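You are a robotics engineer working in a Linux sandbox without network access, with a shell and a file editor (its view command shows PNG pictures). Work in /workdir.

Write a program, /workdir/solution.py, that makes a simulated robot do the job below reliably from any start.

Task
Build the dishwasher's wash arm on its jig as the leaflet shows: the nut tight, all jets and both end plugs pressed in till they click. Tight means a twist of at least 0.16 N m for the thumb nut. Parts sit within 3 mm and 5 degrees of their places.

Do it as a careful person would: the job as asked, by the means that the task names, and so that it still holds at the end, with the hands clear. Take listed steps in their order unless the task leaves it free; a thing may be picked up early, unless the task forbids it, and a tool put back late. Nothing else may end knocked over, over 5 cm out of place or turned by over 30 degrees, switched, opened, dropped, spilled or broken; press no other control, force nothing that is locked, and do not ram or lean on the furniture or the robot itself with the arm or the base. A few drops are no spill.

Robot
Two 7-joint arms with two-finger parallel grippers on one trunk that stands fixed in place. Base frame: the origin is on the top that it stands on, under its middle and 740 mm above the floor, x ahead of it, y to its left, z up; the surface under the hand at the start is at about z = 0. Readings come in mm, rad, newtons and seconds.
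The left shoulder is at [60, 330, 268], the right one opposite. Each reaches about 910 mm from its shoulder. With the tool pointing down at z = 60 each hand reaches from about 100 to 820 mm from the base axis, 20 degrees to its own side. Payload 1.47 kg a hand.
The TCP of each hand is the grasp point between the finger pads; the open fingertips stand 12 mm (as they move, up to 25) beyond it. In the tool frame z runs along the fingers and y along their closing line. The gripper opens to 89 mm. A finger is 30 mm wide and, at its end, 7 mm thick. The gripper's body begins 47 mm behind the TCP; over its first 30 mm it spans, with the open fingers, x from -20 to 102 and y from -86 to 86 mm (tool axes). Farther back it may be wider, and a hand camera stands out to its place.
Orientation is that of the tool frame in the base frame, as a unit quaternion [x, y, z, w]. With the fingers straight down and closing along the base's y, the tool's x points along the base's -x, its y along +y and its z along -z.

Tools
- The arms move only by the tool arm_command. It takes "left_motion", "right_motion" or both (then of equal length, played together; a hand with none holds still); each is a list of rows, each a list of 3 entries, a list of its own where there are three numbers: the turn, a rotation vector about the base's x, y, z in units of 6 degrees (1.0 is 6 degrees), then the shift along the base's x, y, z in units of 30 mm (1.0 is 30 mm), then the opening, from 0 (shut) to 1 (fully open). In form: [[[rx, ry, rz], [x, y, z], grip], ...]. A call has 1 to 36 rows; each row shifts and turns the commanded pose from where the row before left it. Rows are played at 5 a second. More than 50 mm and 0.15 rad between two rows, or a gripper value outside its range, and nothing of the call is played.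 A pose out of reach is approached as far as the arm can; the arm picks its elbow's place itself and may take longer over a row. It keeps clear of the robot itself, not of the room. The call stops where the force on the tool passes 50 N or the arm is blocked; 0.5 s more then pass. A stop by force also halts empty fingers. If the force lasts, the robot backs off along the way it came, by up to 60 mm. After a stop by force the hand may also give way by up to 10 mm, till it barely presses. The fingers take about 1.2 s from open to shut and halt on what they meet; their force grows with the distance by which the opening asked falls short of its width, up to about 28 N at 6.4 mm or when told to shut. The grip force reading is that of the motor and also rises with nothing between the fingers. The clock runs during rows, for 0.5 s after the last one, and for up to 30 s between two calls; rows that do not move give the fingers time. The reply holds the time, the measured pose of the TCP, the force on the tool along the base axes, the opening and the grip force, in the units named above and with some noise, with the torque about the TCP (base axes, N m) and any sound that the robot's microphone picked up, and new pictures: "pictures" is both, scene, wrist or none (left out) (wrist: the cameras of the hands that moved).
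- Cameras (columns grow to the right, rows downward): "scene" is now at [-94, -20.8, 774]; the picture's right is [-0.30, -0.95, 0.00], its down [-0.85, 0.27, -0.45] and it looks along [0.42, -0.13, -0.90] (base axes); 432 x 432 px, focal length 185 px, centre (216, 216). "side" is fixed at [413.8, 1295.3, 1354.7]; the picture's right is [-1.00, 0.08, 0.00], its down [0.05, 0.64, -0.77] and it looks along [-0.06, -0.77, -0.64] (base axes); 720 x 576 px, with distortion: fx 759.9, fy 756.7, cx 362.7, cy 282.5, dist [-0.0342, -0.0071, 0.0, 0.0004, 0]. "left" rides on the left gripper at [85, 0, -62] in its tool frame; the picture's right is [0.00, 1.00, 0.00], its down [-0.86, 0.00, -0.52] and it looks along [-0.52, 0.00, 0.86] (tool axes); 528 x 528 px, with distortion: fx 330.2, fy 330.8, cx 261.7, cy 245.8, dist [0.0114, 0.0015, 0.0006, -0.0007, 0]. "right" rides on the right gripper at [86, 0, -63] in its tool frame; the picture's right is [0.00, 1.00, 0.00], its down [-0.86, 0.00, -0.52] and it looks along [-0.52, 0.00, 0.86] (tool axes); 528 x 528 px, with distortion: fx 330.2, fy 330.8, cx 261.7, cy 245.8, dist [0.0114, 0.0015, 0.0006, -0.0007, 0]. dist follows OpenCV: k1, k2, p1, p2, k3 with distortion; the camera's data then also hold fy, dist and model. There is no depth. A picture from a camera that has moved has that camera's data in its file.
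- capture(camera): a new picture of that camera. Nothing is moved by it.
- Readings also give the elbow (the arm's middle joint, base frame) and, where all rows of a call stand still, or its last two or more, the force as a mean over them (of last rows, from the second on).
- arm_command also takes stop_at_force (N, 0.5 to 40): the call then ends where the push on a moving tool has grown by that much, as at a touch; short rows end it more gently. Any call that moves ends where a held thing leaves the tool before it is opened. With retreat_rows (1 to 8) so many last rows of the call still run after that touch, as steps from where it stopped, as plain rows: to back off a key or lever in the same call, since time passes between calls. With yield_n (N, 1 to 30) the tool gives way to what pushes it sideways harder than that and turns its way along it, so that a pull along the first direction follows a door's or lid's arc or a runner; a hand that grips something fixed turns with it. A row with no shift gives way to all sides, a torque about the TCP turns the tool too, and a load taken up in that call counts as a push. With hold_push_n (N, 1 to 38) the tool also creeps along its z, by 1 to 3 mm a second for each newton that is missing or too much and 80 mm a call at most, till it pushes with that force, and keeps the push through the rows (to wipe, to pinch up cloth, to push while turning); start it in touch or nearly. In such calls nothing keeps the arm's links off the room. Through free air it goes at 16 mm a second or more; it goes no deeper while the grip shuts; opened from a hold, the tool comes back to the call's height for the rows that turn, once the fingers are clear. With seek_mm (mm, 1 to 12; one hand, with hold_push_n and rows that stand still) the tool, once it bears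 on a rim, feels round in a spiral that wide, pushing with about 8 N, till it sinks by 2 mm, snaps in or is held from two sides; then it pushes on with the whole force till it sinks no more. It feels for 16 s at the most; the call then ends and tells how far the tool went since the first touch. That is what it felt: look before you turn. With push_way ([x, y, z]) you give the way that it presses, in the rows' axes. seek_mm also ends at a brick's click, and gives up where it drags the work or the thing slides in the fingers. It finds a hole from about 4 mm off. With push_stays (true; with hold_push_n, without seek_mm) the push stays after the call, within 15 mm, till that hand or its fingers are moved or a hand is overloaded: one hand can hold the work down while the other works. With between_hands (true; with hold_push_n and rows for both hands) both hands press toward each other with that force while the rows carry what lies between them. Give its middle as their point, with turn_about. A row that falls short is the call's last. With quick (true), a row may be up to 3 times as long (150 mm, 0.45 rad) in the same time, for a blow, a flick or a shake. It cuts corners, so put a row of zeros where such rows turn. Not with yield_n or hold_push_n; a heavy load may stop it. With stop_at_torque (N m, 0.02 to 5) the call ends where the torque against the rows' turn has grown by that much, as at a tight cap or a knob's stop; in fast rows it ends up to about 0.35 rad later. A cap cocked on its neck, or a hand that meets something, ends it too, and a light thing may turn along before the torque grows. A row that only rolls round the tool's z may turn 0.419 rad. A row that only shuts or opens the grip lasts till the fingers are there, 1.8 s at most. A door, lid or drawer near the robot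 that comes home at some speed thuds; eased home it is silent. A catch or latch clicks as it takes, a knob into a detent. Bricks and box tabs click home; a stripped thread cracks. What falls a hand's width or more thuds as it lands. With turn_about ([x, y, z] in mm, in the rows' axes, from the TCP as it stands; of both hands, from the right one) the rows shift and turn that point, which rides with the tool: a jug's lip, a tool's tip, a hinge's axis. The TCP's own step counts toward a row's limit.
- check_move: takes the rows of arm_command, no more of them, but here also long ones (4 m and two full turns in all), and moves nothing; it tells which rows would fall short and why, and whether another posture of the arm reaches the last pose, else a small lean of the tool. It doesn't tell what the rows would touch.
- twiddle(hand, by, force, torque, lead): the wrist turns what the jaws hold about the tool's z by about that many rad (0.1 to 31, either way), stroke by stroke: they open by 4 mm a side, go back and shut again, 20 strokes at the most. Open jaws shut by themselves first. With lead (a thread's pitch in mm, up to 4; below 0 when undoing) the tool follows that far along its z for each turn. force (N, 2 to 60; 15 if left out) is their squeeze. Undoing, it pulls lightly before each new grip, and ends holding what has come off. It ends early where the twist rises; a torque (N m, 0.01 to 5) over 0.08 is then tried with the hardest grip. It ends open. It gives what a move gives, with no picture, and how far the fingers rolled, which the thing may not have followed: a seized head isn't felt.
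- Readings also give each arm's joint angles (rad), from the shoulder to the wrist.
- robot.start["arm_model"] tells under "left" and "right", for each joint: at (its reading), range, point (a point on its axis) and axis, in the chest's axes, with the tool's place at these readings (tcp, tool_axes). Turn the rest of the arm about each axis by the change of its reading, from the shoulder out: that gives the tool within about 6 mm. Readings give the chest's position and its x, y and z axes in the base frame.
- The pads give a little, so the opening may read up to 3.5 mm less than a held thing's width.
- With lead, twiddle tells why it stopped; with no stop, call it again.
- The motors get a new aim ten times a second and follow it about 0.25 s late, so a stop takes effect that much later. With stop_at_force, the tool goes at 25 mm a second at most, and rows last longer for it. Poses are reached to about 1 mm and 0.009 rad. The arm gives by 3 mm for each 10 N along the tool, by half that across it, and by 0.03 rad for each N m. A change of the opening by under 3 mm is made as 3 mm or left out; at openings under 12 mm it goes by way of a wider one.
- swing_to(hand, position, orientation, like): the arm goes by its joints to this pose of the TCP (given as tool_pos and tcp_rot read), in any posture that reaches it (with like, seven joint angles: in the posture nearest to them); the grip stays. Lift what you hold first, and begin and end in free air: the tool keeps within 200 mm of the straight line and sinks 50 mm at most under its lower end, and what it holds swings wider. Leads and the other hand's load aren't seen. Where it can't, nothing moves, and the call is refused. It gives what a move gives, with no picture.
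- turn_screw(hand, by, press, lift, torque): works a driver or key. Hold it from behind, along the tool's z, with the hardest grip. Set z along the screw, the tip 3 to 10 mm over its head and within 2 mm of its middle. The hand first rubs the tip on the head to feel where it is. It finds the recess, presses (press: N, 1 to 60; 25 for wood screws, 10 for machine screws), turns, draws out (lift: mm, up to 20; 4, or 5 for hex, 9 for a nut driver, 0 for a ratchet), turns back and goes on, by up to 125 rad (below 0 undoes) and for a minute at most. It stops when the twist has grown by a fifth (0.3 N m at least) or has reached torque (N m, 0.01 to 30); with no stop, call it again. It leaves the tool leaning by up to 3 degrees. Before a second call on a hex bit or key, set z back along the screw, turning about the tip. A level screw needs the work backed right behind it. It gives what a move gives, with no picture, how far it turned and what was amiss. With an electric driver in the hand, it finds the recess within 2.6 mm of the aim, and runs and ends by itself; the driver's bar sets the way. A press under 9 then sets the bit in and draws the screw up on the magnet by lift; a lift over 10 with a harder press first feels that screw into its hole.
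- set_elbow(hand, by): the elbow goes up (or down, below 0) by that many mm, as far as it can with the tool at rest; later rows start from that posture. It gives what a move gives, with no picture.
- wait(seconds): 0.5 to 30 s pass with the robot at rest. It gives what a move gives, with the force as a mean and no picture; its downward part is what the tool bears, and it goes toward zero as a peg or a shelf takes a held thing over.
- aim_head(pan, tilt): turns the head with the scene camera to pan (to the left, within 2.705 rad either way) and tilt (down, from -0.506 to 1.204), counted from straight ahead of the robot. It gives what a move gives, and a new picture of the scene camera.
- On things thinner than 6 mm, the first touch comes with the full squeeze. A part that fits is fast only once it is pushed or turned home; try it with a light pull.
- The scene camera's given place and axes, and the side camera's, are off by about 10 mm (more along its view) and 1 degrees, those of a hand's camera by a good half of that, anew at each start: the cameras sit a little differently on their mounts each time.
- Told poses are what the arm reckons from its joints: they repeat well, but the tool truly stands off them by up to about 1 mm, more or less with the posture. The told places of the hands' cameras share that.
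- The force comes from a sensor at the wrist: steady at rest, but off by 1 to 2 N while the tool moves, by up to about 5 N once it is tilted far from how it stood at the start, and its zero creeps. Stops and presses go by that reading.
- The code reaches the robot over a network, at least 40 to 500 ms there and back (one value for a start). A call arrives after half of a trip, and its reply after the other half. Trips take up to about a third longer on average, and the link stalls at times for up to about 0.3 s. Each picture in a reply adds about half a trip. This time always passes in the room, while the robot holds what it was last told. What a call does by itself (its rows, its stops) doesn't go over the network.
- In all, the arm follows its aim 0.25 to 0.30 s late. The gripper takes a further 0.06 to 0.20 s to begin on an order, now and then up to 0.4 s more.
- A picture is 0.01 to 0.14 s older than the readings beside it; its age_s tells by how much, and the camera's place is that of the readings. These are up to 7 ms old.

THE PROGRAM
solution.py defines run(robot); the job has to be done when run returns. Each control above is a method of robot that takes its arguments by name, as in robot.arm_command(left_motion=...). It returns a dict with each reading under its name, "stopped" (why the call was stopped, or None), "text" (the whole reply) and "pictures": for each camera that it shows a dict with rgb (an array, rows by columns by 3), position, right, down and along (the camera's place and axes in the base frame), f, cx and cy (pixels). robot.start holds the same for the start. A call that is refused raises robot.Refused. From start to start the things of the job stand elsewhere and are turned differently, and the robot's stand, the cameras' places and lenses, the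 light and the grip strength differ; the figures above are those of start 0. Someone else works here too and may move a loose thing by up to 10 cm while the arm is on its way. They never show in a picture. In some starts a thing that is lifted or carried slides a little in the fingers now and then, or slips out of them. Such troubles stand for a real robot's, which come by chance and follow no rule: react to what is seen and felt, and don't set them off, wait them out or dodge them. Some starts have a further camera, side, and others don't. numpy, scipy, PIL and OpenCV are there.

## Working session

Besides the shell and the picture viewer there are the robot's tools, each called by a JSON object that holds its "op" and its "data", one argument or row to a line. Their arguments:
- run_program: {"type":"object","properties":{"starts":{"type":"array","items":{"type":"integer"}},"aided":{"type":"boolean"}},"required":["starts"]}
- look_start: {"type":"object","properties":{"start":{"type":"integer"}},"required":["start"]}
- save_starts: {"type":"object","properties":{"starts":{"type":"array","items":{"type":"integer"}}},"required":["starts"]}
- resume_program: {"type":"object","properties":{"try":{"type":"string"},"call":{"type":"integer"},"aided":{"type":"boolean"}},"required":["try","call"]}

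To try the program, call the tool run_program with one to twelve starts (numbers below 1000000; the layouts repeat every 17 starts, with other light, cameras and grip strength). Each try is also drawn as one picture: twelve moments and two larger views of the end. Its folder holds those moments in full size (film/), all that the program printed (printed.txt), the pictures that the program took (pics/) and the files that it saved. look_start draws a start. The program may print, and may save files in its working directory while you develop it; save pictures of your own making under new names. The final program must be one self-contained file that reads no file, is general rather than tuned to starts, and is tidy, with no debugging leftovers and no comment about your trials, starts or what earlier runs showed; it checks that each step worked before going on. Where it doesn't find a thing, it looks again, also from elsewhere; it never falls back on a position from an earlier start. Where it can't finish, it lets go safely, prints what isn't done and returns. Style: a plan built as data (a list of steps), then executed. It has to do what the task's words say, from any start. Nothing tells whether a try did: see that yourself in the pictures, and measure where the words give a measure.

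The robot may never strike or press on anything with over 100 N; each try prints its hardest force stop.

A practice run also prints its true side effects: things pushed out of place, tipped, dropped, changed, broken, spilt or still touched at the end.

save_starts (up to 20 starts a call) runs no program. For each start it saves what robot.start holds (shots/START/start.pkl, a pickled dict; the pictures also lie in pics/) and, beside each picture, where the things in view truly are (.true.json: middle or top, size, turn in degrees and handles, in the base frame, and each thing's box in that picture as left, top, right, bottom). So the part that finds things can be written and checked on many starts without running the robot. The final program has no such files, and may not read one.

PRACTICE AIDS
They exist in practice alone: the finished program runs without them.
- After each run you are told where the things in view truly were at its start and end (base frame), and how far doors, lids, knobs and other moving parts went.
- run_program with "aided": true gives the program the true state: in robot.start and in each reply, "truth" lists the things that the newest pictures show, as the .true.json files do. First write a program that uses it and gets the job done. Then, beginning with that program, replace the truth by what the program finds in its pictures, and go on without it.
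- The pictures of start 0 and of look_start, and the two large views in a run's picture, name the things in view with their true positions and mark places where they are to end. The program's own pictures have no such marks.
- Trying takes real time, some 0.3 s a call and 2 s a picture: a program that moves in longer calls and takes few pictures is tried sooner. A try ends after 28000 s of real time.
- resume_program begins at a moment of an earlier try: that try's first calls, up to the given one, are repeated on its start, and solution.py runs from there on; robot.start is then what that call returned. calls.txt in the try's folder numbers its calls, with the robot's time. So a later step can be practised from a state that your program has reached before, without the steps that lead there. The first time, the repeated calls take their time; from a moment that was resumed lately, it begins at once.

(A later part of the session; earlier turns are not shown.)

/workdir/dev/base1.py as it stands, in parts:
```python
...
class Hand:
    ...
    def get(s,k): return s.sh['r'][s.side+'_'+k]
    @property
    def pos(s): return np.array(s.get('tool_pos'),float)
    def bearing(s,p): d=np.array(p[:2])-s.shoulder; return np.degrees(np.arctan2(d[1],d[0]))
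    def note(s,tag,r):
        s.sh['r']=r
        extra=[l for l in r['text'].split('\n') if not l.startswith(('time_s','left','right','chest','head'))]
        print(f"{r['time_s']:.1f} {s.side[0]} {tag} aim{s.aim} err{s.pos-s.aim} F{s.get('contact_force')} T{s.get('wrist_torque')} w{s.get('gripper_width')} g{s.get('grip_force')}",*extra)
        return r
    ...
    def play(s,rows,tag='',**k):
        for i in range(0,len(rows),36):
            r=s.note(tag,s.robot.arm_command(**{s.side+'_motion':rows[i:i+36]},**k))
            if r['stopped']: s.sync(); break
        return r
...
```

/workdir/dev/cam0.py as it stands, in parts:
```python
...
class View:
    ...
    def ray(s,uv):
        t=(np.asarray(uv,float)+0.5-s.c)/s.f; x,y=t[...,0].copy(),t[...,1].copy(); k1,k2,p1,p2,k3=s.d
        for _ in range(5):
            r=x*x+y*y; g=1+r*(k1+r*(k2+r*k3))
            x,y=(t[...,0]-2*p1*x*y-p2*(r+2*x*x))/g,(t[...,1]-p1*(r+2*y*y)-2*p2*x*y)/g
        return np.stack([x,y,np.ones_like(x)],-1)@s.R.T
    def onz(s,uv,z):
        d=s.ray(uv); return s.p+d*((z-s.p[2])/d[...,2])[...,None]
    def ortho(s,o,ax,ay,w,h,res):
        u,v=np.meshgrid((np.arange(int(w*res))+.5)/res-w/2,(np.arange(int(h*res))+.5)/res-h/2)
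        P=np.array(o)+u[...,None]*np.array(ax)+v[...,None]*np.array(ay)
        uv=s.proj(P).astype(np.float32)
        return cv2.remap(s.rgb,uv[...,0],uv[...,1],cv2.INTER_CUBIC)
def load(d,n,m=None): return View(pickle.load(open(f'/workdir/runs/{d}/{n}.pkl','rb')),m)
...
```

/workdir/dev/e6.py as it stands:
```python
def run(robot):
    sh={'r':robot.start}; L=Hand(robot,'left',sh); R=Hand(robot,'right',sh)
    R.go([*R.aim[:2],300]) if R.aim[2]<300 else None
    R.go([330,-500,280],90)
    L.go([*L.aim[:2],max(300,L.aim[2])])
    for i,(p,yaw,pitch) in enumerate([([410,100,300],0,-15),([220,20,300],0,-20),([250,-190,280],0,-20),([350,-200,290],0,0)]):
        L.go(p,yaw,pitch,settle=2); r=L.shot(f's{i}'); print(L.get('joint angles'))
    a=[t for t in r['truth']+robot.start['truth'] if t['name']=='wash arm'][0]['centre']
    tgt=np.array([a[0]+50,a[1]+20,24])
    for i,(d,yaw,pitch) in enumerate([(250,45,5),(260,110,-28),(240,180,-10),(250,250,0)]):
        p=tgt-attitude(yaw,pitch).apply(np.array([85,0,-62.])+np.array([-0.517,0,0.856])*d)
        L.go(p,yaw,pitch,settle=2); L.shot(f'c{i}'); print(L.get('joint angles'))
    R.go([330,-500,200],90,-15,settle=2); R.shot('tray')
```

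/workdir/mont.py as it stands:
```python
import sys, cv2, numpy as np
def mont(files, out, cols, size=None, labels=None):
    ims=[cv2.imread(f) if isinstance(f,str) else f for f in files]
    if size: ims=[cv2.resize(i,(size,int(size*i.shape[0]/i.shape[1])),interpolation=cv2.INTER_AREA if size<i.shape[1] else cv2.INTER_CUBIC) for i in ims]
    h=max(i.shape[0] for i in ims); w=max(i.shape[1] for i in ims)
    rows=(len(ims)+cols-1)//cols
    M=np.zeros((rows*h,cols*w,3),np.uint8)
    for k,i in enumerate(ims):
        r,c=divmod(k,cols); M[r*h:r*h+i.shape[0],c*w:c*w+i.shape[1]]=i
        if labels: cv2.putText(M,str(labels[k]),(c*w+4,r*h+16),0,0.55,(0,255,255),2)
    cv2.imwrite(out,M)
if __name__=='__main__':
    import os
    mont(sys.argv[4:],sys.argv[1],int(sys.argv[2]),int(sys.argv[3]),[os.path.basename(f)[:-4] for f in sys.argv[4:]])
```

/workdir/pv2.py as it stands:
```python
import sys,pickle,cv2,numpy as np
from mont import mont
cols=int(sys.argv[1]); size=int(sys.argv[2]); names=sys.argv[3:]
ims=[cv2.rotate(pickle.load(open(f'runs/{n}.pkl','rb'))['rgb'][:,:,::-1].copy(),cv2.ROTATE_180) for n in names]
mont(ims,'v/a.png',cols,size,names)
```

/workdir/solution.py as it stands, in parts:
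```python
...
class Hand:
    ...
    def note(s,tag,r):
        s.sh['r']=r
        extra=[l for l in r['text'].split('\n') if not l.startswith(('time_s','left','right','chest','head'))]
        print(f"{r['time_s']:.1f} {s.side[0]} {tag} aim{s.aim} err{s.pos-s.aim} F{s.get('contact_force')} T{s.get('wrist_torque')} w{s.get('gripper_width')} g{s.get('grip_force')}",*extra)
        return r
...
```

```bash
cd /workdir && cat > dev/lay.py <<'E'
import pickle, json, glob, numpy as np
def things(s):
    th={}
    for f in glob.glob(f'/workdir/shots/{s}/pics/*.true.json'):
        for t in json.load(open(f))['things']: th[(t['name'],tuple(t['centre']))]=t
    return list(th.values())
if __name__=='__main__':
  print(sorted({t['name'] for s in range(17) for t in things(s)}))
  for s in range(17):
    T=things(s); J=[t for t in T if 'jet' in t['name']]
    jx=min(t['centre'][0] for t in J)+81; jy=max(t['centre'][1] for t in J)+268
    o=f'{s:2d} jig({jx:.0f},{jy:.0f}) '
    for t in sorted(T,key=lambda t:t['name']):
        n=t['name']; c=t['centre']
        k={'wash arm':'A','bearing ring':'r','thumb nut':'N','end plug':'P'}.get(n)
        if k: o+=f"{k}({c[0]-jx:.0f},{c[1]-jy:.0f}"+(f",{(t['yaw']+90+180)%360-180:.0f}" if k in'AP' else '')+') '
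        elif 'leaflet' in n and c[1]<100: o+=f"L({c[0]-96-jx:.0f},{c[1]-jy:.0f},{t['yaw']+90:.0f}) "
    print(o)
E
python3 dev/lay.py
```

```text
['bearing ring', 'blue jet', 'end plug', 'orange jet', 'pan support', 'thumb nut', 'wash arm', 'wash arm leaflet']
 0 jig(330,-200) r(-88,263) r(-183,242) P(117,233,-4) P(165,350,5) N(104,43) A(-89,-21,2) L(156,62,0) 
 1 jig(380,-200) r(-92,226) r(-275,227) P(59,221,-24) P(90,300,-5) N(83,138) A(-166,-5,16) L(138,109,3) 
 2 jig(380,-250) r(14,302) r(-166,288) P(155,219,-56) P(65,265,-9) N(-88,179) A(-174,8,175) L(110,-61,-2) 
 3 jig(330,-200) r(54,166) r(-135,275) P(-57,148,2) P(16,371,42) N(151,329) A(-145,-8,-2) L(119,14,3) 
 4 jig(330,-200) r(-198,185) r(-5,242) P(143,290,5) P(72,376,-13) N(95,61) A(-103,-14,-3) L(145,2,-2) 
 5 jig(380,-200) r(-44,219) r(-189,256) P(72,264,-44) P(76,330,35) N(-57,285) A(-129,-31,11) L(114,-67,10) 
 6 jig(380,-250) r(-144,338) r(-199,60) P(11,197,-15) P(93,211,11) N(84,70) A(-96,4,-4) L(140,-26,3) 
 7 jig(380,-250) r(-155,337) r(-25,281) P(16,188,-61) P(55,249,-1) N(-114,258) A(-143,-30,15) L(109,68,-2) 
 8 jig(380,-250) r(-44,374) r(-274,200) P(63,278,-6) P(172,344,11) N(73,130) A(-148,-33,-13) L(132,-47,3) 
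 9 jig(380,-200) r(36,247) r(-140,202) P(20,180,-14) P(40,360,65) N(269,271) A(-112,-38,9) L(105,-51,-2) 
10 jig(330,-200) r(-160,229) r(-53,216) P(96,275,-10) P(163,264,-2) N(-97,281) A(-117,-30,-3) L(113,-21,0) 
11 jig(380,-250) r(-86,363) r(46,200) P(-65,195,-36) P(76,366,1) N(85,127) A(-167,17,-169) L(131,27,0) 
12 jig(380,-250) r(-307,144) r(56,251) P(-17,208,-33) P(80,336,4) N(71,128) A(-134,-16,-169) L(128,2,4) 
13 jig(330,-200) r(-215,117) r(154,346) P(169,170,-14) P(114,232,-8) N(-38,254) A(-100,-35,-5) L(141,-96,-2) 
14 jig(380,-250) r(-14,237) r(-42,185) P(67,264,-30) P(71,364,58) N(79,181) A(-151,-4,-1) L(149,41,-1) 
15 jig(380,-250) r(-102,275) r(-197,86) P(1,175,-4) P(101,316,26) N(-96,368) A(-87,-36,-1) L(128,63,-1) 
16 jig(330,-200) r(-144,204) r(140,319) P(93,263,-26) P(69,326,50) N(-92,309) A(-133,-38,4) L(107,-8,6) 
```

```bash
cd /workdir
cat > dev/e7.py <<'E'
def run(robot):
    sh={'r':robot.start}; L=Hand(robot,'left',sh); R=Hand(robot,'right',sh)
    def chk(h,p,yaw):
        d=(np.array(p)-h.pos)/30
        r=robot.check_move(**{h.side+'_motion':[[[0,0,yaw/6],[d[0],d[1],0],0.5],[[0,0,0],[0,0,d[2]],0.5]]})
        print(p,yaw,{k:v for k,v in r.items() if k not in('pictures','truth')})
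    chk(L,[300,-100,30],90); chk(L,[300,-600,30],90); chk(L,[73,-106,27],0); chk(L,[73,-106,27],135); chk(L,[73,-106,27],200);chk(L,[73,-106,27],-60)
E
cat dev/base1.py dev/e7.py > solution.py
python3 - <<'E'
import sys; sys.path.insert(0,'dev')
from cam0 import *
from mont import mont
ims=[]
for n in ['s1','s2']:
    v=load('008_start1',n)
    for z in (0,):
        im=v.ortho([30,0,z],[0,-1,0],[-1,0,0],240,240,2)
        for k in range(0,481,40): cv2.line(im,(k,0),(k,480),(255,255,0),1); cv2.line(im,(0,k),(480,k),(255,255,0),1)
        ims.append(im[:,:,::-1])
ims.append(cv2.imread('shots/1/pics/000_side.png')[:480,200:680])
mont(ims,'v/a.png',3)
E
```

```text
(no output)
```

{"op": "run_program", "data": {
  "starts": [12],
  "aided": true
}}

```text
start 12: the program ran to its end; ended at 1 s after 6 calls; force stops 0; side effects: none; picture: runs/009_start12/film.png
truly, at the start (base frame, mm): wash arm middle [246.0, -266.0, 12.0], turned 101.0 degrees; bearing ring middle [73.0, -106.0, 5.0], turned 88.0 degrees; bearing ring middle [436.0, 1.0, 5.0], turned 66.0 degrees; blue jet middle [299.0, -518.0, 19.0], turned -90.0 degrees; blue jet middle [343.0, -562.0, 19.0], turned -90.0 degrees; blue jet middle [387.0, -518.0, 19.0], turned -90.0 degrees; blue jet middle [387.0, -562.0, 19.0], turned -90.0 degrees; blue jet middle [431.0, -518.0, 19.0], turned -90.0 degrees; blue jet middle [299.0, -562.0, 19.0], turned -90.0 degrees; orange jet middle [343.0, -518.0, 19.0], turned -90.0 degrees; orange jet middle [431.0, -562.0, 19.0], turned -90.0 degrees; end plug middle [363.0, -42.0, 10.0], turned -123.0 degrees; end plug middle [460.0, 86.0, 10.0], turned -86.0 degrees; thumb nut middle [451.0, -122.0, 9.0], turned -125.0 degrees; wash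 arm leaflet middle [604.0, -248.0, 133.0], turned -86.0 degrees; pan support middle [395.0, 250.0, 31.0], turned -70.0 degrees
truly, at the end (base frame, mm): wash arm middle [246.0, -266.0, 12.0], turned 101.0 degrees; bearing ring middle [73.0, -106.0, 5.0], turned 88.0 degrees; bearing ring middle [436.0, 1.0, 5.0], turned 66.0 degrees; blue jet middle [299.0, -518.0, 19.0], turned -90.0 degrees; blue jet middle [343.0, -562.0, 19.0], turned -90.0 degrees; blue jet middle [387.0, -518.0, 19.0], turned -90.0 degrees; blue jet middle [387.0, -562.0, 19.0], turned -90.0 degrees; blue jet middle [431.0, -518.0, 19.0], turned -90.0 degrees; blue jet middle [299.0, -562.0, 19.0], turned -90.0 degrees; orange jet middle [343.0, -518.0, 19.0], turned -90.0 degrees; orange jet middle [431.0, -562.0, 19.0], turned -90.0 degrees; end plug middle [363.0, -42.0, 10.0], turned -123.0 degrees; end plug middle [460.0, 86.0, 10.0], turned -86.0 degrees; thumb nut middle [451.0, -122.0, 9.0], turned -125.0 degrees; wash arm leaflet middle [604.0, -248.0, 133.0], turned -86.0 degrees; pan support middle [395.0, 250.0, 31.0], turned -70.0 degrees
[300, -100, 30] 90 {'stopped': None, 'text': 'every row is in reach', 'every row is in reach': ''}
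[300, -600, 30] 90 {'stopped': None, 'text': 'left hand would fall short: row 1, 2 (row 1: the arm is stretched; short by 382.0 mm and 1.1 rad; no clear posture reaches the last pose from here)', 'left hand would fall short': 'row 1, 2 (row 1: the arm is stretched; short by 382.0 mm and 1.1 rad; no clear posture reaches the last pose from here)'}
[73, -106, 27] 0 {'stopped': None, 'text': 'left hand would fall short: row 1, 2 (row 1: the arm would meet the other arm; short by 48.0 mm and 0.0 rad; another posture of the arm reaches the last pose)', 'left hand would fall short': 'row 1, 2 (row 1: the arm would meet the other arm; short by 48.0 mm and 0.0 rad; another posture of the arm reaches the last pose)'}
[73, -106, 27] 135 {'stopped': None, 'text': 'left hand would fall short: row 1, 2 (row 1: the arm would meet the other arm; short by 13.0 mm and 0.087 rad; another posture of the arm reaches the last pose)', 'left hand would fall short': 'row 1, 2 (row 1: the arm would meet the other arm; short by 13.0 mm and 0.087 rad; another posture of the arm reaches the last pose)'}
[73, -106, 27] 200 {'stopped': None, 'text': 'left hand would fall short: row 1, 2 (row 1: the arm would meet the other arm; short by 59.0 mm and 0.541 rad; another posture of the arm reaches the last pose)', 'left hand would fall short': 'row 1, 2 (row 1: the arm would meet the other arm; short by 59.0 mm and 0.541 rad; another posture of the arm reaches the last pose)'}
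[73, -106, 27] -60 {'stopped': None, 'text': 'left hand would fall short: row 1, 2 (row 1: the arm would meet the other arm; short by 13.0 mm and 0.035 rad; no clear posture reaches the last pose from here; it does with the tool turned by [-0.122, 0.227, 0.0] rad about the base axes)', 'left hand would fall short': 'row 1, 2 (row 1: the arm would meet the other arm; short by 13.0 mm and 0.035 rad; no clear posture reaches the last pose from here; it does with the tool turned by [-0.122, 0.227, 0.0] rad about the base axes)'}
```

View /workdir/v/a.png

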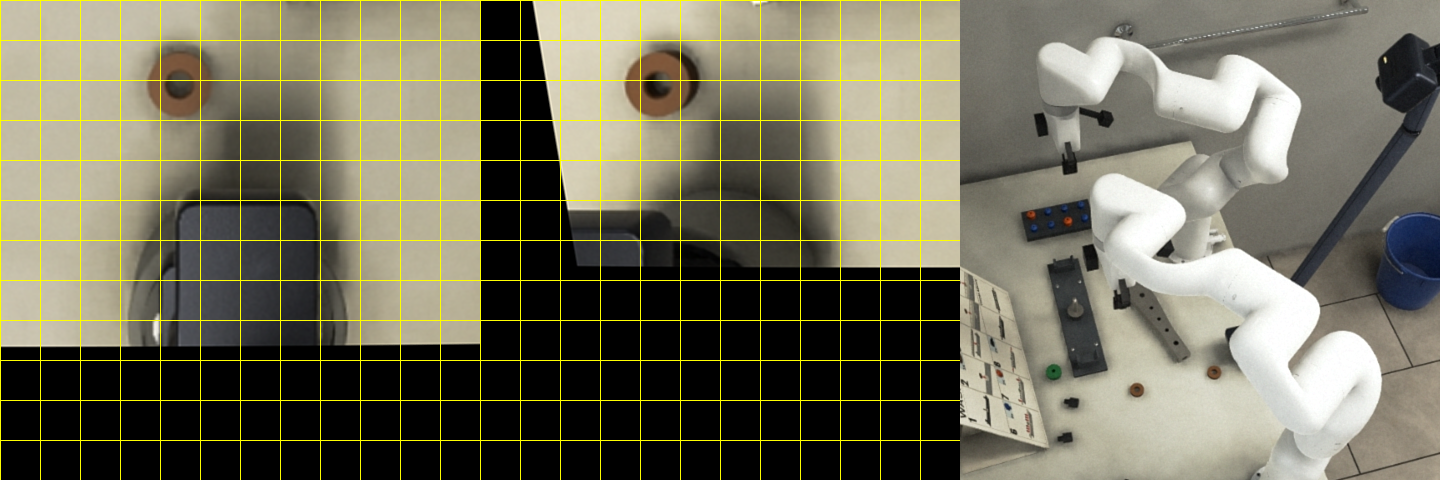

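```bash
cd /workdir && python3 - <<'E'
import sys; sys.path.insert(0,'dev')
from cam0 import *
from mont import mont
ims=[]
for d,n in [('008_start1','s1'),('008_start1','s2'),('008_start9','s1'),('008_start9','s2')]:
    v=load(d,n); print(v.p, v.R[:,2])
    im=cv2.rotate(v.rgb[:,:,::-1].copy(),cv2.ROTATE_180)
    im=(255*(im/255.)**0.55).astype(np.uint8)
    ims.append(cv2.resize(im[408:528,(190 if n=='s1' else 0):(390 if n=='s1' else 200)],None,fx=3,fy=3,interpolation=cv2.INTER_CUBIC))
for s in (1,9):
    im=cv2.imread(f'shots/{s}/pics/000_scene.png'); ims.append(cv2.resize((255*(im[252:432,60:360]/255.)**0.6).astype(np.uint8),None,fx=2,fy=2,interpolation=cv2.INTER_CUBIC))
mont(ims,'v/a.png',2)
E
```

```text
[160.8  19.8 388.2] [ 0.19268818  0.00239137 -0.98125713]
[ 191.  -190.2  368.2] [ 0.19268841  0.00224325 -0.98125743]
[160.4  19.8 388.2] [ 0.19480884  0.00103042 -0.98084069]
[ 190.5 -190.2  368.4] [ 1.94808912e-01  9.51199485e-04 -9.80840753e-01]
```

View /workdir/v/a.png

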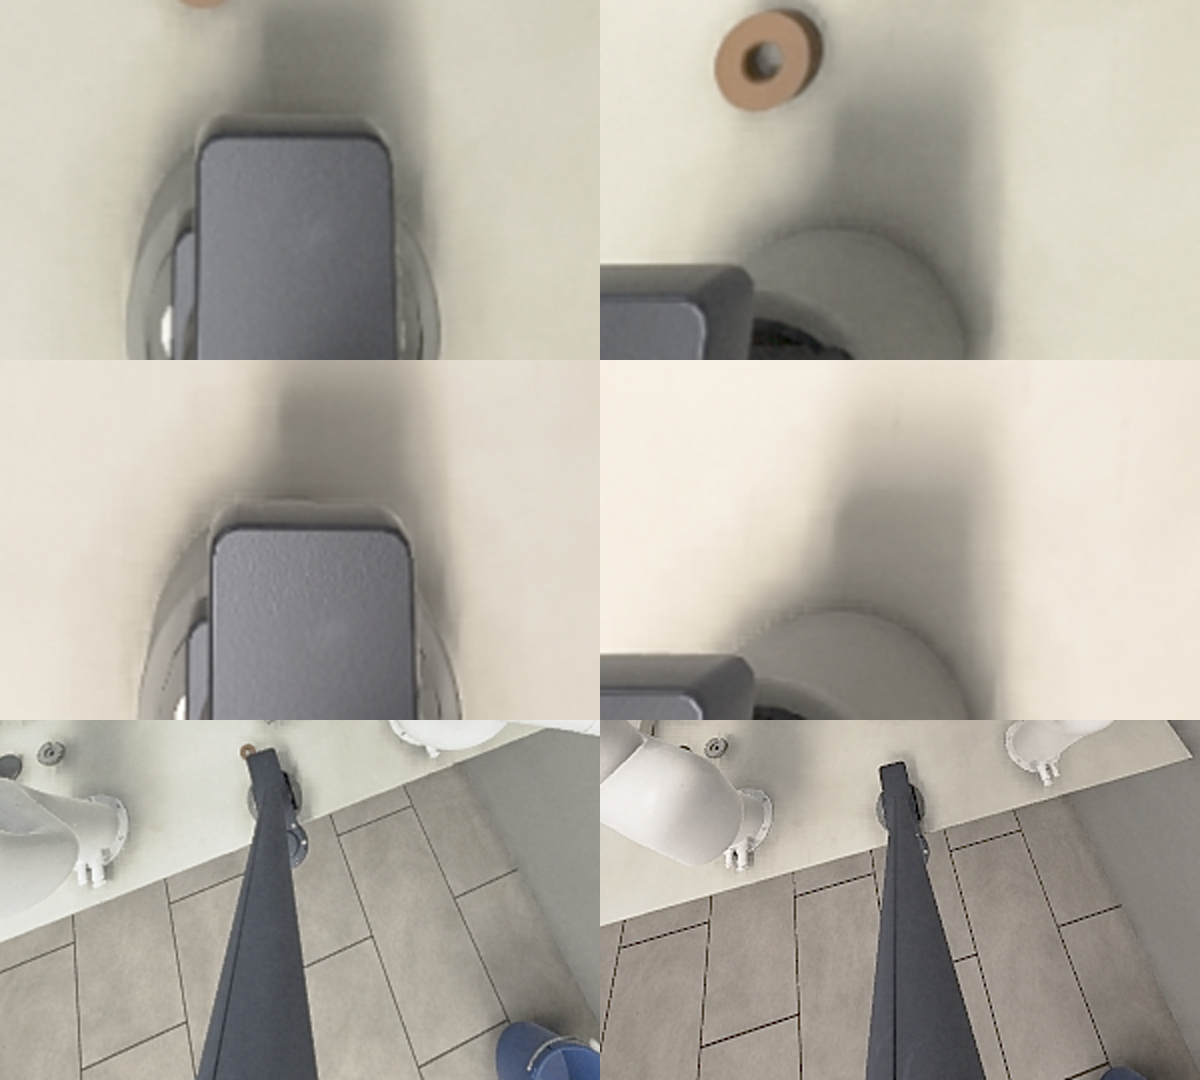

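```bash
cd /workdir && python3 - <<'E'
import sys; sys.path.insert(0,'dev')
from cam0 import *
def tri(obs):
    A=np.zeros((3,3));b=np.zeros(3)
    for v,uv in obs:
        d=v.ray(np.array([527-uv[0],527-uv[1]],float)); d/=np.linalg.norm(d); M=np.eye(3)-np.outer(d,d); A+=M;b+=M@v.p
    return np.linalg.solve(A,b)
a,b=load('008_start1','s1'),load('008_start1','s2')
P=tri([(a,(190+390/3,408+140/3)),(b,(105/3,408+300/3))]); print(P)
print(a.onz(np.array([527-(190+200/3),527-(408+140/3)]),P[2]))
print(tri([(a,(190+392/3,408+116/3)),(b,(152/3,408+268/3))]))
print(b.onz(np.array([527-240/3,527-(408+228/3)]),5),b.onz(np.array([527-365/3,527-(408+345/3)]),5))
E
```

```text
[ 76.43809284 -23.32524937 100.68558888]
[ 75.92686526  27.43141698 100.68558888]
[ 78.47784091 -26.07992334  87.84506697]
[56.8122094  -4.94270648  5.        ] [ 22.51145254 -49.49498585   5.        ]
```

```bash
cd /workdir
cat > dev/p1.py <<'E'
"""Builds the dishwasher's wash arm on its jig, as the leaflet shows.

The job is the list PLAN at the end of this file. Everything is found with the two hand
cameras, which are first calibrated on the holes of the wash arm. Lengths are in mm and angles
in degrees, in the robot's base frame unless said otherwise.
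"""
import itertools
from dataclasses import dataclass

import cv2
import numpy as np
from scipy.ndimage import map_coordinates
from scipy.optimize import least_squares
from scipy.spatial.transform import Rotation

# ------------------------------------------------------------------------------------ geometry

UP = np.array([0.0, 0.0, 1.0])
TOOL_DOWN = np.diag([-1.0, 1.0, -1.0])


def unit(v):
    return np.asarray(v, float) / np.linalg.norm(v, axis=-1, keepdims=True)


def wrap(angle):
    return (angle + 180) % 360 - 180


def bearing(v):
    return np.degrees(np.arctan2(v[1], v[0]))


def heading(angle):
    return np.array([np.cos(np.radians(angle)), np.sin(np.radians(angle)), 0.0])


def turn(rotvec):
    return Rotation.from_rotvec(np.radians(rotvec)).as_matrix()


def turn_onto(a, b):
    """The smallest rotation that takes direction a to direction b."""
    axis = np.cross(a, b)
    size = np.linalg.norm(axis)
    if size < 1e-9:
        return np.eye(3) if np.dot(a, b) > 0 else turn(180 * unit(np.cross(a, [0.6, 0.8, 0.01])))
    return turn(axis / size * np.degrees(np.arctan2(size, np.dot(a, b))))


def attitude(yaw, pitch=0.0, roll=0.0):
    """A tool orientation. At yaw 0 the camera looks along +x; pitch swings the fingers that way."""
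    return Rotation.from_euler("ZYX", [yaw, -pitch, roll], degrees=True).as_matrix() @ TOOL_DOWN


def angles(R):
    """The yaw, pitch and roll of a tool orientation."""
    return Rotation.from_matrix(R @ TOOL_DOWN).as_euler("ZYX", degrees=True) * [1, -1, 1]


class Pose:
    """A position p and a rotation matrix R. Calling it carries points out of its frame."""

    def __init__(self, p=(0, 0, 0), R=np.eye(3)):
        self.p, self.R = np.array(p, float), np.array(R, float)

    def __call__(self, points):
        return np.asarray(points, float) @ self.R.T + self.p

    def __mul__(self, other):
        return Pose(self(other.p), self.R @ other.R)

    def inverse(self):
        return Pose(-self.R.T @ self.p, self.R.T)

    def shifted(self, shift):
        return Pose(self.p + shift, self.R)

    def at_height(self, z):
        return Pose([*self.p[:2], z], self.R)

    def error_to(self, other):
        swing = Rotation.from_matrix(other.R @ self.R.T).magnitude()
        return np.linalg.norm(other.p - self.p), np.degrees(swing)

    @property
    def axis(self):
        return self.R[:, 2]


def flat_pose(x, y, z, yaw):
    return Pose([x, y, z], turn(yaw * UP))


class Solid:
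    """An obstacle: a box between two corners in a frame, widened in x and y by a radius."""

    def __init__(self, frame, low, high, radius=0.0):
        self.local = frame.inverse()
        self.middle, self.half = np.add(low, high) / 2, np.abs(np.subtract(high, low)) / 2
        self.radius = radius

    def distance(self, points):
        q = np.abs(self.local(points) - self.middle) - self.half
        side = (np.linalg.norm(np.maximum(q[:, :2], 0), axis=1)
                + np.minimum(q[:, :2].max(1), 0) - self.radius)
        return (np.hypot(np.maximum(side, 0), np.maximum(q[:, 2], 0))
                + np.minimum(np.maximum(side, q[:, 2]), 0))


def post(frame, radius, bottom, top):
    return Solid(frame, (0, 0, bottom), (0, 0, top), radius)


def clearance(points, solids, enough=25.0):
    """The least distance from the points to the solids, up to `enough`."""
    middle = (points.min(0) + points.max(0)) / 2
    reach = np.linalg.norm(points - middle, axis=1).max() + enough
    near = [s for s in solids if s.distance(middle[None])[0] < reach]
    return min([enough] + [s.distance(points).min() for s in near])


def box_points(low, high, spacing):
    """Points all over the faces of a box."""
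    ticks = [np.linspace(a, b, int(abs(b - a) / spacing) + 2) for a, b in zip(low, high)]
    grid = np.stack(np.meshgrid(*ticks), -1).reshape(-1, 3)
    return grid[(np.isclose(grid, low) | np.isclose(grid, high)).any(1)]


# ----------------------------------------------------------------------------------- the things

@dataclass(frozen=True)
class Kind:
    """A turned part. Its frame has z along its axis and the origin on the face that bears."""
    name: str
    colour: str
    radius: float
    height: float
    top_radius: float
    taper: float = 0.0
    stem_radius: float = 0.0
    stem: float = 0.0

    def pieces(self):
        """The corners of its convex pieces."""
        head = [(self.radius, 0), (self.radius, self.height - self.taper),
                (self.top_radius, self.height)]
        stem = [(self.stem_radius, -self.stem), (self.stem_radius, 0)]
        rim = heading_fan(32)
        return [np.concatenate([r * rim + z * UP for r, z in profile])
                for profile in ([head, stem] if self.stem else [head])]


def heading_fan(count):
    return np.array([heading(a) for a in np.arange(count) * 360 / count])


RING = Kind("bearing ring", "brown", 15.4, 9, 15.4)
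NUT = Kind("thumb nut", "green", 17.8, 18, 17.8)
BLUE_JET = Kind("blue jet", "blue", 8.5, 16, 4.5, 4, 4.2, 10)
ORANGE_JET = Kind("orange jet", "orange", 10.5, 16, 6.5, 4, 5.8, 10)
PLUG = Kind("end plug", "black", 10.4, 21, 8.9, 1.5, 5.6, 12)
WASH_ARM = Kind("wash arm", "steel", 27, 24, 27)

# The wash arm and the jig have their long side along their y.
ARM_END = 190.0
ARM_HOLES = {0: 6.3, 42: 4.6, -42: 4.6, 77: 4.6, -77: 4.6, 112: 4.6, -112: 4.6,
             152: 6.3, -152: 6.3}
ARM_WIDTHS = ((70, 27), (110, 23), (ARM_END, 19))
COLLAR_TOP, COLLAR_RADIUS, SPINDLE_TOP = 30.0, 19.0, 84.0
ARM_SEAT = COLLAR_TOP + RING.height
ARM_TOP = ARM_SEAT + WASH_ARM.height
TRAY_TOP = 16.0


@dataclass(eq=False)
class Part:
    kind: Kind
    pose: Pose
    fitted: bool = False

    @property
    def middle(self):
        return self.pose((self.kind.height - self.kind.stem) / 2 * UP)

    @property
    def lying(self):
        return abs(self.pose.axis[2]) < 0.7

    def solids(self):
        kind = self.kind
        if kind is WASH_ARM:
            return [Solid(self.pose, (-w, -y, 0), (w, y, kind.height)) for y, w in ARM_WIDTHS]
        return [post(self.pose, kind.radius, 0, kind.height),
                post(self.pose, kind.stem_radius, -kind.stem, 0)]

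    def points(self):
        """Points on its surface, in its own frame."""
        if self.kind is WASH_ARM:
            return np.concatenate([box_points((-w, -y, 0), (w, y, self.kind.height), 12)
                                   for y, w in ARM_WIDTHS])
        return np.concatenate(self.kind.pieces())[::2]


def jig_solids(jig):
    solids = [Solid(jig, (-40, -160, 0), (40, 160, 8)), post(jig, COLLAR_RADIUS, 0, COLLAR_TOP),
              post(jig, 6, 0, SPINDLE_TOP)]
    for end in (-1, 1):
        solids.append(Solid(jig, (-25, 125 * end, 0), (25, 145 * end, ARM_SEAT)))
        solids += [Solid(jig, (17 * s, 125 * end, 0), (25 * s, 145 * end, 56)) for s in (-1, 1)]
    return solids


def leaflet_solids(foot):
    """The leaflet on its stand; `foot` is the middle of its lower edge, with x pointing back."""
    sheet = foot * Pose(R=turn([0, 27, 0]))
    return [Solid(sheet, (0, -215, 0), (25, 215, 300)), Solid(foot, (135, -215, 0), (200, 215, 265)),
            Solid(foot, (70, -215, 0), (200, 215, 120))]


SHOULDERS = {"left": np.array([60.0, 330.0, 0.0]), "right": np.array([60.0, -330.0, 0.0])}
ROBOT_SOLIDS = [Solid(Pose(), (-60, -29, 0), (80, 29, 102)), post(Pose(), 57, 0, 20),
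                Solid(Pose(), (-150, -30, 0), (30, 30, 750)),
                *(post(Pose(p), 66, 0, 330) for p in SHOULDERS.values())]


def fingertip(opening):
    """How far the fingertips stand beyond the TCP."""
    return np.interp(opening, [0, 18, 31, 44, 62, 89], [24.3, 25.3, 25.1, 23.8, 20.6, 12.4])


def finger_boxes(opening):
    """The corners of the boxes that make up both fingers, in the tool frame."""
    h, tip = opening / 2, fingertip(opening)
    finger = [(15, h + 7, tip - 14, tip), (15, h + 12, tip - 38, tip - 14),
              (15, h + 20, tip - 52, tip - 38), (18, h + 36, tip - 62, tip - 52),
              (20, min(h + 52, 86), tip - 95, tip - 62)]
    return [((-x, side * h, z0), (x, side * y, z1)) for x, y, z0, z1 in finger for side in (-1, 1)]


HAND_POINTS = np.concatenate([box_points(low, high, 11) for low, high in (
    ((-20, -52, -77), (37, 52, -47)), ((-38, -52, -170), (38, 52, -77)),
    ((-58, -25, -115), (-38, 25, -78)), ((70, -16, -102), (116, 16, -52)),
    ((38, -16, -125), (70, 16, -75)), ((-48, -48, -300), (48, 48, -170)))])


def gripper_points(opening):
    return np.concatenate([HAND_POINTS] + [box_points(*box, 7) for box in finger_boxes(opening)])

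E
cat > dev/p2.py <<'E'
# --------------------------------------------------------------------------------------- motion

FULL_OPENING = 88.8
REACH = 700.0


class Trouble(Exception):
    """Something did not go as planned; the step may be tried again."""


class Dropped(Trouble):
    """The held part has left the fingers."""


class Hand:
    """One arm with its gripper. Moves are reckoned from the measured pose and then checked."""

    def __init__(self, robot, side, readings):
        self.robot, self.side, self.readings = robot, side, readings
        self.shoulder = SHOULDERS[side]
        self.opening = FULL_OPENING
        self.mount = np.zeros(6)
        self.part = None
        self.hold = None

    def reading(self, name):
        return np.array(self.readings[f"{self.side}_{name}"], float)

    @property
    def pose(self):
        return Pose(self.reading("tool_pos"), Rotation.from_quat(self.reading("tcp_rot")).as_matrix())

    @property
    def width(self):
        return float(self.reading("gripper_width"))

    def twist(self, pose):
        """The wrist's turn in a pose, from 0 at one end of its travel to 360 at the other."""
        return (angles(pose.R)[0] - bearing(pose.p - self.shoulder)) % 360

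    def span(self, point):
        return np.linalg.norm((point - self.shoulder)[:2])

    def order(self, control, **arguments):
        reply = getattr(self.robot, control)(**arguments)
        self.readings.update(reply)
        if self.part and "left the tool" in (reply["stopped"] or ""):
            raise Dropped(f"the {self.part.kind.name} slipped out")
        return reply

    def play(self, rows, **options):
        for first in range(0, len(rows), 36):
            reply = self.order("arm_command", **{f"{self.side}_motion": rows[first:first + 36]},
                               **options)
            if reply["stopped"]:
                break
        return reply

    def row(self, shift=(0, 0, 0), swing=(0, 0, 0)):
        return [[float(a) / 6 for a in swing], [float(a) / 30 for a in shift],
                self.opening / FULL_OPENING]

    def rows(self, poses):
        rows = []
        for a, b in zip([self.pose] + poses, poses):
            rows.append(self.row(b.p - a.p, Rotation.from_matrix(b.R @ a.R.T).as_rotvec(degrees=True)))
        return rows

    def path(self, corners, step=45.0, unwind=True):
        """Poses through the corners. With `unwind` the wrist turns the way that its travel allows."""
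        poses, here = [], self.pose
        wrist = np.degrees(self.reading("joint angles")[6]) * (1 if self.side == "left" else -1)
        twist = wrist + 180 + wrap(self.twist(here) - wrist - 180)
        for there in corners:
            change = wrap(self.twist(there) - twist)
            if unwind and not -8 < twist + change < 368:
                change = self.twist(there) - twist
            sweep = wrap(bearing(there.p - self.shoulder) - bearing(here.p - self.shoulder))
            start, end = angles(here.R), angles(there.R)
            end[0] = start[0] + change + sweep
            count = int(max(np.linalg.norm(there.p - here.p) / step,
                            np.linalg.norm(end - start) / 8)) + 1
            poses += [Pose(here.p + (there.p - here.p) * k, attitude(*(start + (end - start) * k)))
                      for k in np.arange(1, count + 1) / count]
            here, twist = there, twist + change
        return poses

    def can_follow(self, poses):
        rows = self.rows(poses[:-1][::len(poses) // 34 + 1] + poses[-1:])
        try:
            return "fall short" not in self.robot.check_move(**{f"{self.side}_motion": rows})["text"]
        except self.robot.Refused:
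            return False

    def follow(self, poses, **options):
        return self.play(self.rows(poses) + [self.row()], **options)

    def go(self, goal, within=2.5, step=45.0):
        """Moves straight to a pose in free air and corrects until it is there."""
        for _ in range(5):
            distance, swing = self.pose.error_to(goal)
            if distance <= within and swing <= max(0.3, within / 2):
                return
            reply = self.follow(self.path([goal], step, unwind=False))
            if reply["stopped"]:
                raise Trouble(f"the {self.side} hand was stopped: {reply['stopped']}")
        distance, swing = self.pose.error_to(goal)
        if distance > within + 1.5 or swing > 2:
            raise Trouble(f"the {self.side} hand did not reach its goal")

    def shift(self, shift, step=45.0, **options):
        count = int(np.linalg.norm(shift) / step) + 1
        return self.play([self.row(np.asarray(shift) / count)] * count + [self.row()], **options)

    def feel(self, shift, force=5.0, step=4.0):
        """Moves slowly until it touches. Returns whether it did."""
        return bool(self.shift(shift, step, stop_at_force=force)["stopped"])

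    def jaws(self, opening):
        self.opening = float(np.clip(opening, 0, FULL_OPENING))
        self.play([self.row()] * 3)

    def body(self):
        """Points on the hand and on what it holds, in the tool frame."""
        points = gripper_points(self.width if self.part else self.opening)
        return np.concatenate([points, self.hold(self.part.points())]) if self.part else points

E
```

```text
(no output)
```

```bash
cd /workdir && cat > dev/s1job.py <<'E'
HOVER = 118.0
PARKED = {"left": Pose([400, 420, 340], attitude(90)), "right": Pose([480, -520, 340], attitude(90))}

@dataclass
class Grasp:
    tool: Pose
    opening: float
    width: float
    cost: float

def grasps(part, fitting=True):
    kind = part.kind; width = 2*kind.radius
    def grasp(point, yaw, pitch, along, lowest, width, gap, cost):
        R = attitude(yaw, pitch)
        corner = min((R @ [x - along, 0, 0])[2] for x in (-15, 15))
        depth = (point[2] + corner - lowest) / -R[2, 2]
        return Grasp(Pose(point - R @ [along, 0, fingertip(width) - depth], R), width + 2*gap, width, cost + abs(pitch) + 3*(7-gap))
    if kind is WASH_ARM:
        for yaw, gap, along in itertools.product((90, 270), (7, 4), (0, 15, -15)):
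            yield grasp(part.middle, bearing(part.pose.R[:, 0]) + yaw, 0, along, part.pose.p[2] + 3, width, gap, abs(along))
    elif not part.lying:
        for yaw, pitch, gap in itertools.product(range(0, 360, 15), (0, -12, -24), (7, 3.5)):
            yield grasp(part.pose(4*UP), yaw, pitch, -pitch/3, part.pose.p[2] + (4 if kind is NUT else 1.8), width, gap, abs(wrap(yaw-90))/15)
    else:
        stem = bearing(-part.pose.axis)
        for gap in (7, 3.5):
            yield grasp(part.pose.p, stem, 0, -17, 1.8, width, gap, 0)
            if not fitting:
                for yaw, along in itertools.product((90, 270), (0, 6, -6)):
                    yield grasp(part.middle, stem + yaw, 0, along, 1.8, kind.height + kind.stem, gap, 10 + abs(along))

def tpose(t):
    n=t['name']; c=np.array(t['centre'],float)
    if n=='wash arm': return Part(WASH_ARM, flat_pose(c[0],c[1],c[2]-12,(t['yaw']+180)%180-90))
    k={'bearing ring':RING,'thumb nut':NUT,'blue jet':BLUE_JET,'orange jet':ORANGE_JET,'end plug':PLUG}.get(n)
    if k is None: return None
    R=turn_onto(UP,-heading(t['yaw']+90)) if k is PLUG else np.eye(3)
    p=Part(k,Pose(c-R@((k.height-k.stem)/2*UP),R))
    if k is RING and c[2]<8: p.pose.p[2]=0
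    p.tilt=t['tilt']
    return p

class Job:
    def __init__(s, robot):
        s.robot=robot; s.readings=dict(robot.start); s.left=Hand(robot,'left',s.readings); s.right=Hand(robot,'right',s.readings)
        s.parts=[q for q in map(tpose,robot.start['truth']) if q]; s.n=0
        J=[p.pose.p for p in s.parts if 'jet' in p.kind.name]
        s.jig=flat_pose(min(p[0] for p in J)+81,max(p[1] for p in J)+268,0,0)
        s.tray=Solid(s.jig.shifted([-15,-290,0]),(-90,-46,0),(90,46,16))
        l=[t for t in robot.start['truth'] if 'leaflet' in t['name'] and t['centre'][1]<100][0]
        s.leaflet=flat_pose(*l['centre'][:2],0,l['yaw']+90)*Pose([-96,0,0])
    def solids(s, *without):
        return ROBOT_SOLIDS+jig_solids(s.jig)+leaflet_solids(s.leaflet)+[s.tray]+[x for p in s.parts if p not in without for x in p.solids()]
    def shot(s,hand,name):
        r=s.robot.capture(camera=hand.side); rec=dict(r['pictures'][hand.side]); s.n+=1
        rec.update(tool_pos=hand.reading('tool_pos'),tcp_rot=hand.reading('tcp_rot'),truth=r['truth'],width=hand.width,side=hand.side)
        pickle.dump(rec,open(f'{s.n:03d}_{name}.pkl','wb')); return r['truth']
    def near(s,truth,kind,p):
        c=[t for t in truth if t['name']==kind.name]
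        return min(c,key=lambda t:np.linalg.norm(t['centre']-p)) if c else None
    def travel(s, hand, goal):
        solids=s.solids(hand.part); body=hand.body(); here=hand.pose
        room=min(12,clearance(here(body),solids),clearance(goal(body),solids))-1
        lane=s.jig.p[0]-70
        for level,detour in itertools.product((0,200,340),(False,True)):
            a,b=here.at_height(max(level,here.p[2])),goal.at_height(max(level,goal.p[2]))
            corners=[a,Pose([lane,*a.p[1:]],a.R),Pose([lane,*b.p[1:]],b.R),b,goal] if detour else [a,b,goal]
            if all(clearance(p(body),solids)>=room for p in hand.path(corners,20)):
                poses=hand.path(corners)
                if hand.can_follow(poses):
                    r=hand.follow(poses)
                    if r['stopped']: raise Trouble(r['stopped'])
                    return hand.go(goal)
        raise Trouble('no route')
    def ranked(s,hand,part,fitting=True,extra=()):
        solids=s.solids(part)+list(extra); out=[]
        for g in grasps(part,fitting):
            body=gripper_points(g.opening); room=clearance(g.tool(body),solids,8)
            tw=hand.twist(g.tool)
            if room>=1 and hand.span(g.tool.p)<REACH:
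                room=min(room,clearance(g.tool.at_height(HOVER)(body),solids,8))
                if room>=1: out.append((g.cost+(8-room)*(1 if 'jet' in part.kind.name else 5)+3*max(0,abs(tw-180)-155),g))
        return [g for _,g in sorted(out,key=lambda x:x[0])]
    def pick(s,hand,part,fitting=True):
        for attempt in range(3):
            G=s.ranked(hand,part,fitting)
            for g in G[:12]:
                if hand.can_follow(hand.path([g.tool.at_height(HOVER),g.tool])): break
            else: raise Trouble(f'no grasp of {len(G)}')
            hand.opening=g.opening
            s.travel(hand,g.tool.at_height(HOVER))
            truth=s.shot(hand,part.kind.name[:6].replace(' ','')+'_pre')
            if s.refresh(truth,part): continue
            hand.go(g.tool.shifted(28*UP),within=0.6)
            if hand.feel(g.tool.p-hand.pose.p,6): 
                EV('touch on descent',part.kind.name,hand.pose.p-g.tool.p)
            hand.jaws(0)
            if abs(hand.width-g.width)>4:
                EV('bad width',part.kind.name,hand.width); hand.jaws(g.opening); hand.go(g.tool.at_height(HOVER)); s.refresh(s.shot(hand,'miss'),part); continue
            hand.part=part; hand.hold=hand.pose.inverse()*part.pose; hand.hold.p[1]=0
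            s.t0=s.readings['time_s']
            s.check(hand,'held')
            hand.go(hand.pose.at_height(HOVER))
            return
        raise Trouble('pick failed')
    def refresh(s,truth,part):
        others=[p for p in s.parts if p is not part and p.kind is part.kind]
        c=[q for q in map(tpose,truth) if q and q.kind is part.kind and all(np.linalg.norm(q.middle-o.middle)>8 for o in others)]
        if not c: 
            c=[q for q in map(tpose,s.robot.capture(camera='scene')['truth']) if q and q.kind is part.kind and all(np.linalg.norm(q.middle-o.middle)>8 for o in others)]
        if not c: raise Trouble('lost')
        q=min(c,key=lambda q:np.linalg.norm(q.middle-part.middle)); d=q.middle-part.middle
        if np.linalg.norm(d)>2.5:
            EV('MOVED',part.kind.name,d,'axis',part.pose.R[:,2],q.pose.R[:,2],'tilt',getattr(q,'tilt',0)); part.pose=q.pose; return True
    def check(s,hand,tag):
        part=hand.part; exp=(hand.pose*hand.hold)((part.kind.height-part.kind.stem)/2*UP)
        t=s.near(s.shot(hand,part.kind.name[:6].replace(' ','')+'_'+tag),part.kind,exp)
        if t is None: EV('not seen',part.kind.name,tag); return
        d=hand.pose.R.T@(t['centre']-exp)
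        LOG('check',part.kind.name,tag,d,t['tilt'],t['yaw'],hand.width)
        if np.linalg.norm(d)>2.2 or t['tilt']>2: EV('SLID',part.kind.name,tag,d,'tilt',t['tilt'],'yaw',t['yaw'],'w',hand.width)
        if np.linalg.norm(d)>2.2 and np.linalg.norm(d)<20: hand.hold.p+=d*[1,0,1]
    def tool_for(s,hand,seat,yaws):
        best=None; body=gripper_points(hand.width+12); solids=s.solids(hand.part)
        for y in yaws:
            tool=seat*Pose(R=turn(y*UP))*hand.hold.inverse()
            cost=5*(8-clearance(tool(body),solids,8))+abs(wrap(angles(tool.R)[0]-90))/15+3*max(0,abs(hand.twist(tool)-180)-150)
            if best is None or cost<best[0]: best=cost,y
        return seat*Pose(R=turn(best[1]*UP))
    def release(s,hand,seat):
        part=hand.part; hand.part=None; part.pose=seat
        hand.jaws(hand.width+12); hand.go(hand.pose.at_height(max(HOVER,hand.pose.p[2]+35)))
    def spindle(s,hand,part,z):
        s.pick(hand,part)
        seat=s.tool_for(hand,s.jig.shifted(z*UP),(0,180) if part.kind is WASH_ARM else range(0,360,15))
        up=(SPINDLE_TOP+10-z)*UP
        s.travel(hand,(seat*hand.hold.inverse()).shifted(up+6*UP)); s.check(hand,'hover')
        goal=seat*hand.hold.inverse(); hand.go(goal.shifted(up),within=0.35)
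        if part.kind is NUT:
            hand.feel(-16*UP,4,2); LOG('nut touch',hand.pose.p-goal.p)
            hand.part=None
            for i in range(5):
                r=hand.order('twiddle',hand=hand.side,by=31,force=20,torque=0.25,lead=1.25)
                if r['stopped']: break
            LOG('nut',hand.pose.p-goal.p); part.pose=seat; hand.opening=hand.width; hand.go(hand.pose.shifted(40*UP))
        else:
            for i in range(4):
                hand.feel((goal.p[2]-3-hand.pose.p[2])*UP,5); gap=hand.pose.p[2]-goal.p[2]
                if gap<1.5: break
                EV('caught',part.kind.name,gap)
                hand.play([hand.row()]*3,hold_push_n=8,seek_mm=3)
            s.release(hand,seat)
        part.fitted=True
    def press(s,hand,part,seat):
        s.pick(hand,part)
        if part.kind is PLUG:
            tool=Pose(R=attitude(bearing(-seat.axis))); seat=Pose(seat.p,tool.R@hand.hold.R)
            out=(part.kind.stem+6)*seat.axis
            s.travel(hand,(seat*hand.hold.inverse()).shifted(out).at_height(HOVER))
        else:
            seat=s.tool_for(hand,seat,range(0,360,15)); out=(part.kind.stem+6)*seat.axis
            s.travel(hand,(seat*hand.hold.inverse()).shifted(out+14*UP))
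        s.check(hand,'hover')
        goal=seat*hand.hold.inverse(); hand.go(goal.shifted(out),within=0.35); way=-seat.axis
        left=lambda:(goal.p-hand.pose.p)@way
        hand.feel(way*(left()-2),5,2); LOG('first touch',left())
        if left()>part.kind.stem-2:
            EV('rim',part.kind.name,left())
            r=hand.play([hand.row()]*3,hold_push_n=10,seek_mm=3,push_way=list(way))
        r=hand.shift(way*(left()+12),2,stop_at_force=30)
        if 'snap' not in r['text']: EV('no snap',part.kind.name,left(),hand.reading('contact_force'))
        LOG('pressed',left(),hand.reading('contact_force'))
        f=-hand.reading('contact_force')@way
        if f>4: hand.shift(-way*f*(0.15 if part.kind is PLUG else 0.3))
        s.release(hand,seat); part.fitted=True
    def relocate(s,part):
        hand=s.left; s.pick(hand,part,False)
        others=s.solids(part)
        spots=[s.jig([x,y,0]) for x in range(-120,41,20) for y in range(250,361,20)]
        spot=max(spots,key=lambda p:clearance(p[None]+[0,0,4],others,70)-0.02*np.linalg.norm(p-part.pose.p))
        seat=Pose([*spot[:2],part.pose.p[2]],turn(-bearing(-part.pose.axis)*UP)@part.pose.R if part.lying else part.pose.R)
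        goal=seat*hand.hold.inverse(); s.travel(hand,goal.at_height(HOVER)); hand.go(goal.shifted(15*UP)); hand.feel(-18*UP,4)
        s.release(hand,hand.pose*hand.hold); EV('relocated',part.kind.name)
    def loose(s,kind,key): 
        c=[p for p in s.parts if p.kind is kind and not p.fitted]
        if not c: raise Trouble('none left')
        return min(c,key=key)
    def attempt(s,hand,f):
        try: f()
        except Dropped as e:
            part=hand.part; hand.part=None; at=hand.pose.p; part.fitted=True
            hand.jaws(88.8); hand.go(hand.pose.at_height(230)); truth=s.shot(hand,'drop'); truth+=s.robot.capture(camera='scene')['truth']
            others=[p for p in s.parts if p is not part and p.kind is part.kind]
            c={str((list(np.array(t['centre'])-s.jig.p),t['tilt'],t['yaw'])).replace('np.float64','') for t in truth if t['name']==part.kind.name and all(np.linalg.norm(t['centre']-o.middle)>6 for o in others)}
            EV('DROP',part.kind.name,'tcp',at-s.jig.p,'from',part.pose.p-s.jig.p,'dt',round(s.readings['time_s']-s.t0,1),'->',c)
            if part.kind is WASH_ARM: raise
        except Trouble as e:
            EV('TROUBLE',e)
            if hand.part: raise
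    def run(s):
        L,R=s.left,s.right
        for h in (R,L):
            h.go(h.pose.at_height(max(340,h.pose.p[2]))); s.travel(h,PARKED[h.side])
        s.travel(L,Pose([350,100,300],attitude(0,-15)))
        for t in s.shot(L,'survey'):
            q=tpose(t)
            if q and all(np.linalg.norm(q.middle-p.middle)>8 for p in s.parts): s.parts.append(q)
        mounted=Part(WASH_ARM,s.jig.shifted(ARM_SEAT*UP)).solids()
        for p in s.parts:
            if p.kind in (PLUG,) and not s.ranked(R,p,True,mounted): s.attempt(L,lambda:s.relocate(p))
        near=lambda p:np.linalg.norm(p.pose.p-s.jig.p)
        for kind,z in ((RING,30),(WASH_ARM,39),(RING,63),(NUT,72)):
            s.attempt(L,lambda:s.spindle(L,s.loose(kind,near),z))
        s.travel(L,PARKED['left'])
        for kind,y in [(BLUE_JET,y) for y in (112,77,42,-42,-77,-112)]+[(ORANGE_JET,152),(ORANGE_JET,-152)]:
            s.attempt(R,lambda:s.press(R,s.loose(kind,near),s.jig.shifted([0,y,ARM_TOP])))
        for e in (1,-1):
            s.attempt(R,lambda:s.press(R,s.loose(PLUG,near),s.jig*Pose([0,e*ARM_END,51],turn_onto(UP,[0,e,0]))))
        s.travel(R,Pose(s.jig([-30,0,300]),attitude(0,-15))); s.shot(R,'final')
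E
cat > dev/dbg.py <<'E'
import pickle, traceback
np.set_printoptions(precision=1,suppress=True,linewidth=200)
_log=None
def LOG(*a):
    global _log
    _log=_log or open('log.txt','w')
    print(*a,file=_log,flush=True)
def EV(*a): LOG('!!',*a)
class Spy:
    def __init__(s,robot): s._r=robot; s.start=robot.start; s.Refused=robot.Refused; s._n=0
    def __getattr__(s,name):
        def f(**k):
            r=getattr(s._r,name)(**k); s._n+=1
            side='left' if 'left_motion' in k or k.get('hand')=='left' else 'right'
            opts={a:b for a,b in k.items() if 'motion' not in a}
            extra=[l for l in r['text'].split('\n') if not l.startswith(('time_s','left_','right_','chest','head'))]
            if 'time_s' in r and name!='capture':
                g=lambda n:np.array(r[side+'_'+n])
                LOG(f"#{s._n} {r['time_s']:.1f} {side[0]} {name[:5]} n{len(k.get(side+'_motion',[]))} {opts or ''} p{g('tool_pos')} a{angles(Rotation.from_quat(g('tcp_rot')).as_matrix())} F{g('contact_force')} w{g('gripper_width')} j{g('joint angles')}",*extra)
            elif name=='check_move':
                if 'short' in r['text']: LOG(f'#{s._n} check',r['text'])
            else: LOG(f'#{s._n}',name,opts)
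            return r
        return f
E
cat > dev/s1run.py <<'E'
def run(robot):
    try: Job(Spy(robot)).run()
    except Exception: EV(traceback.format_exc())
E
cat dev/p1.py dev/p2.py dev/dbg.py dev/s1job.py dev/s1run.py > solution.py && python3 -c "import solution"
```

```text
(no output)
```

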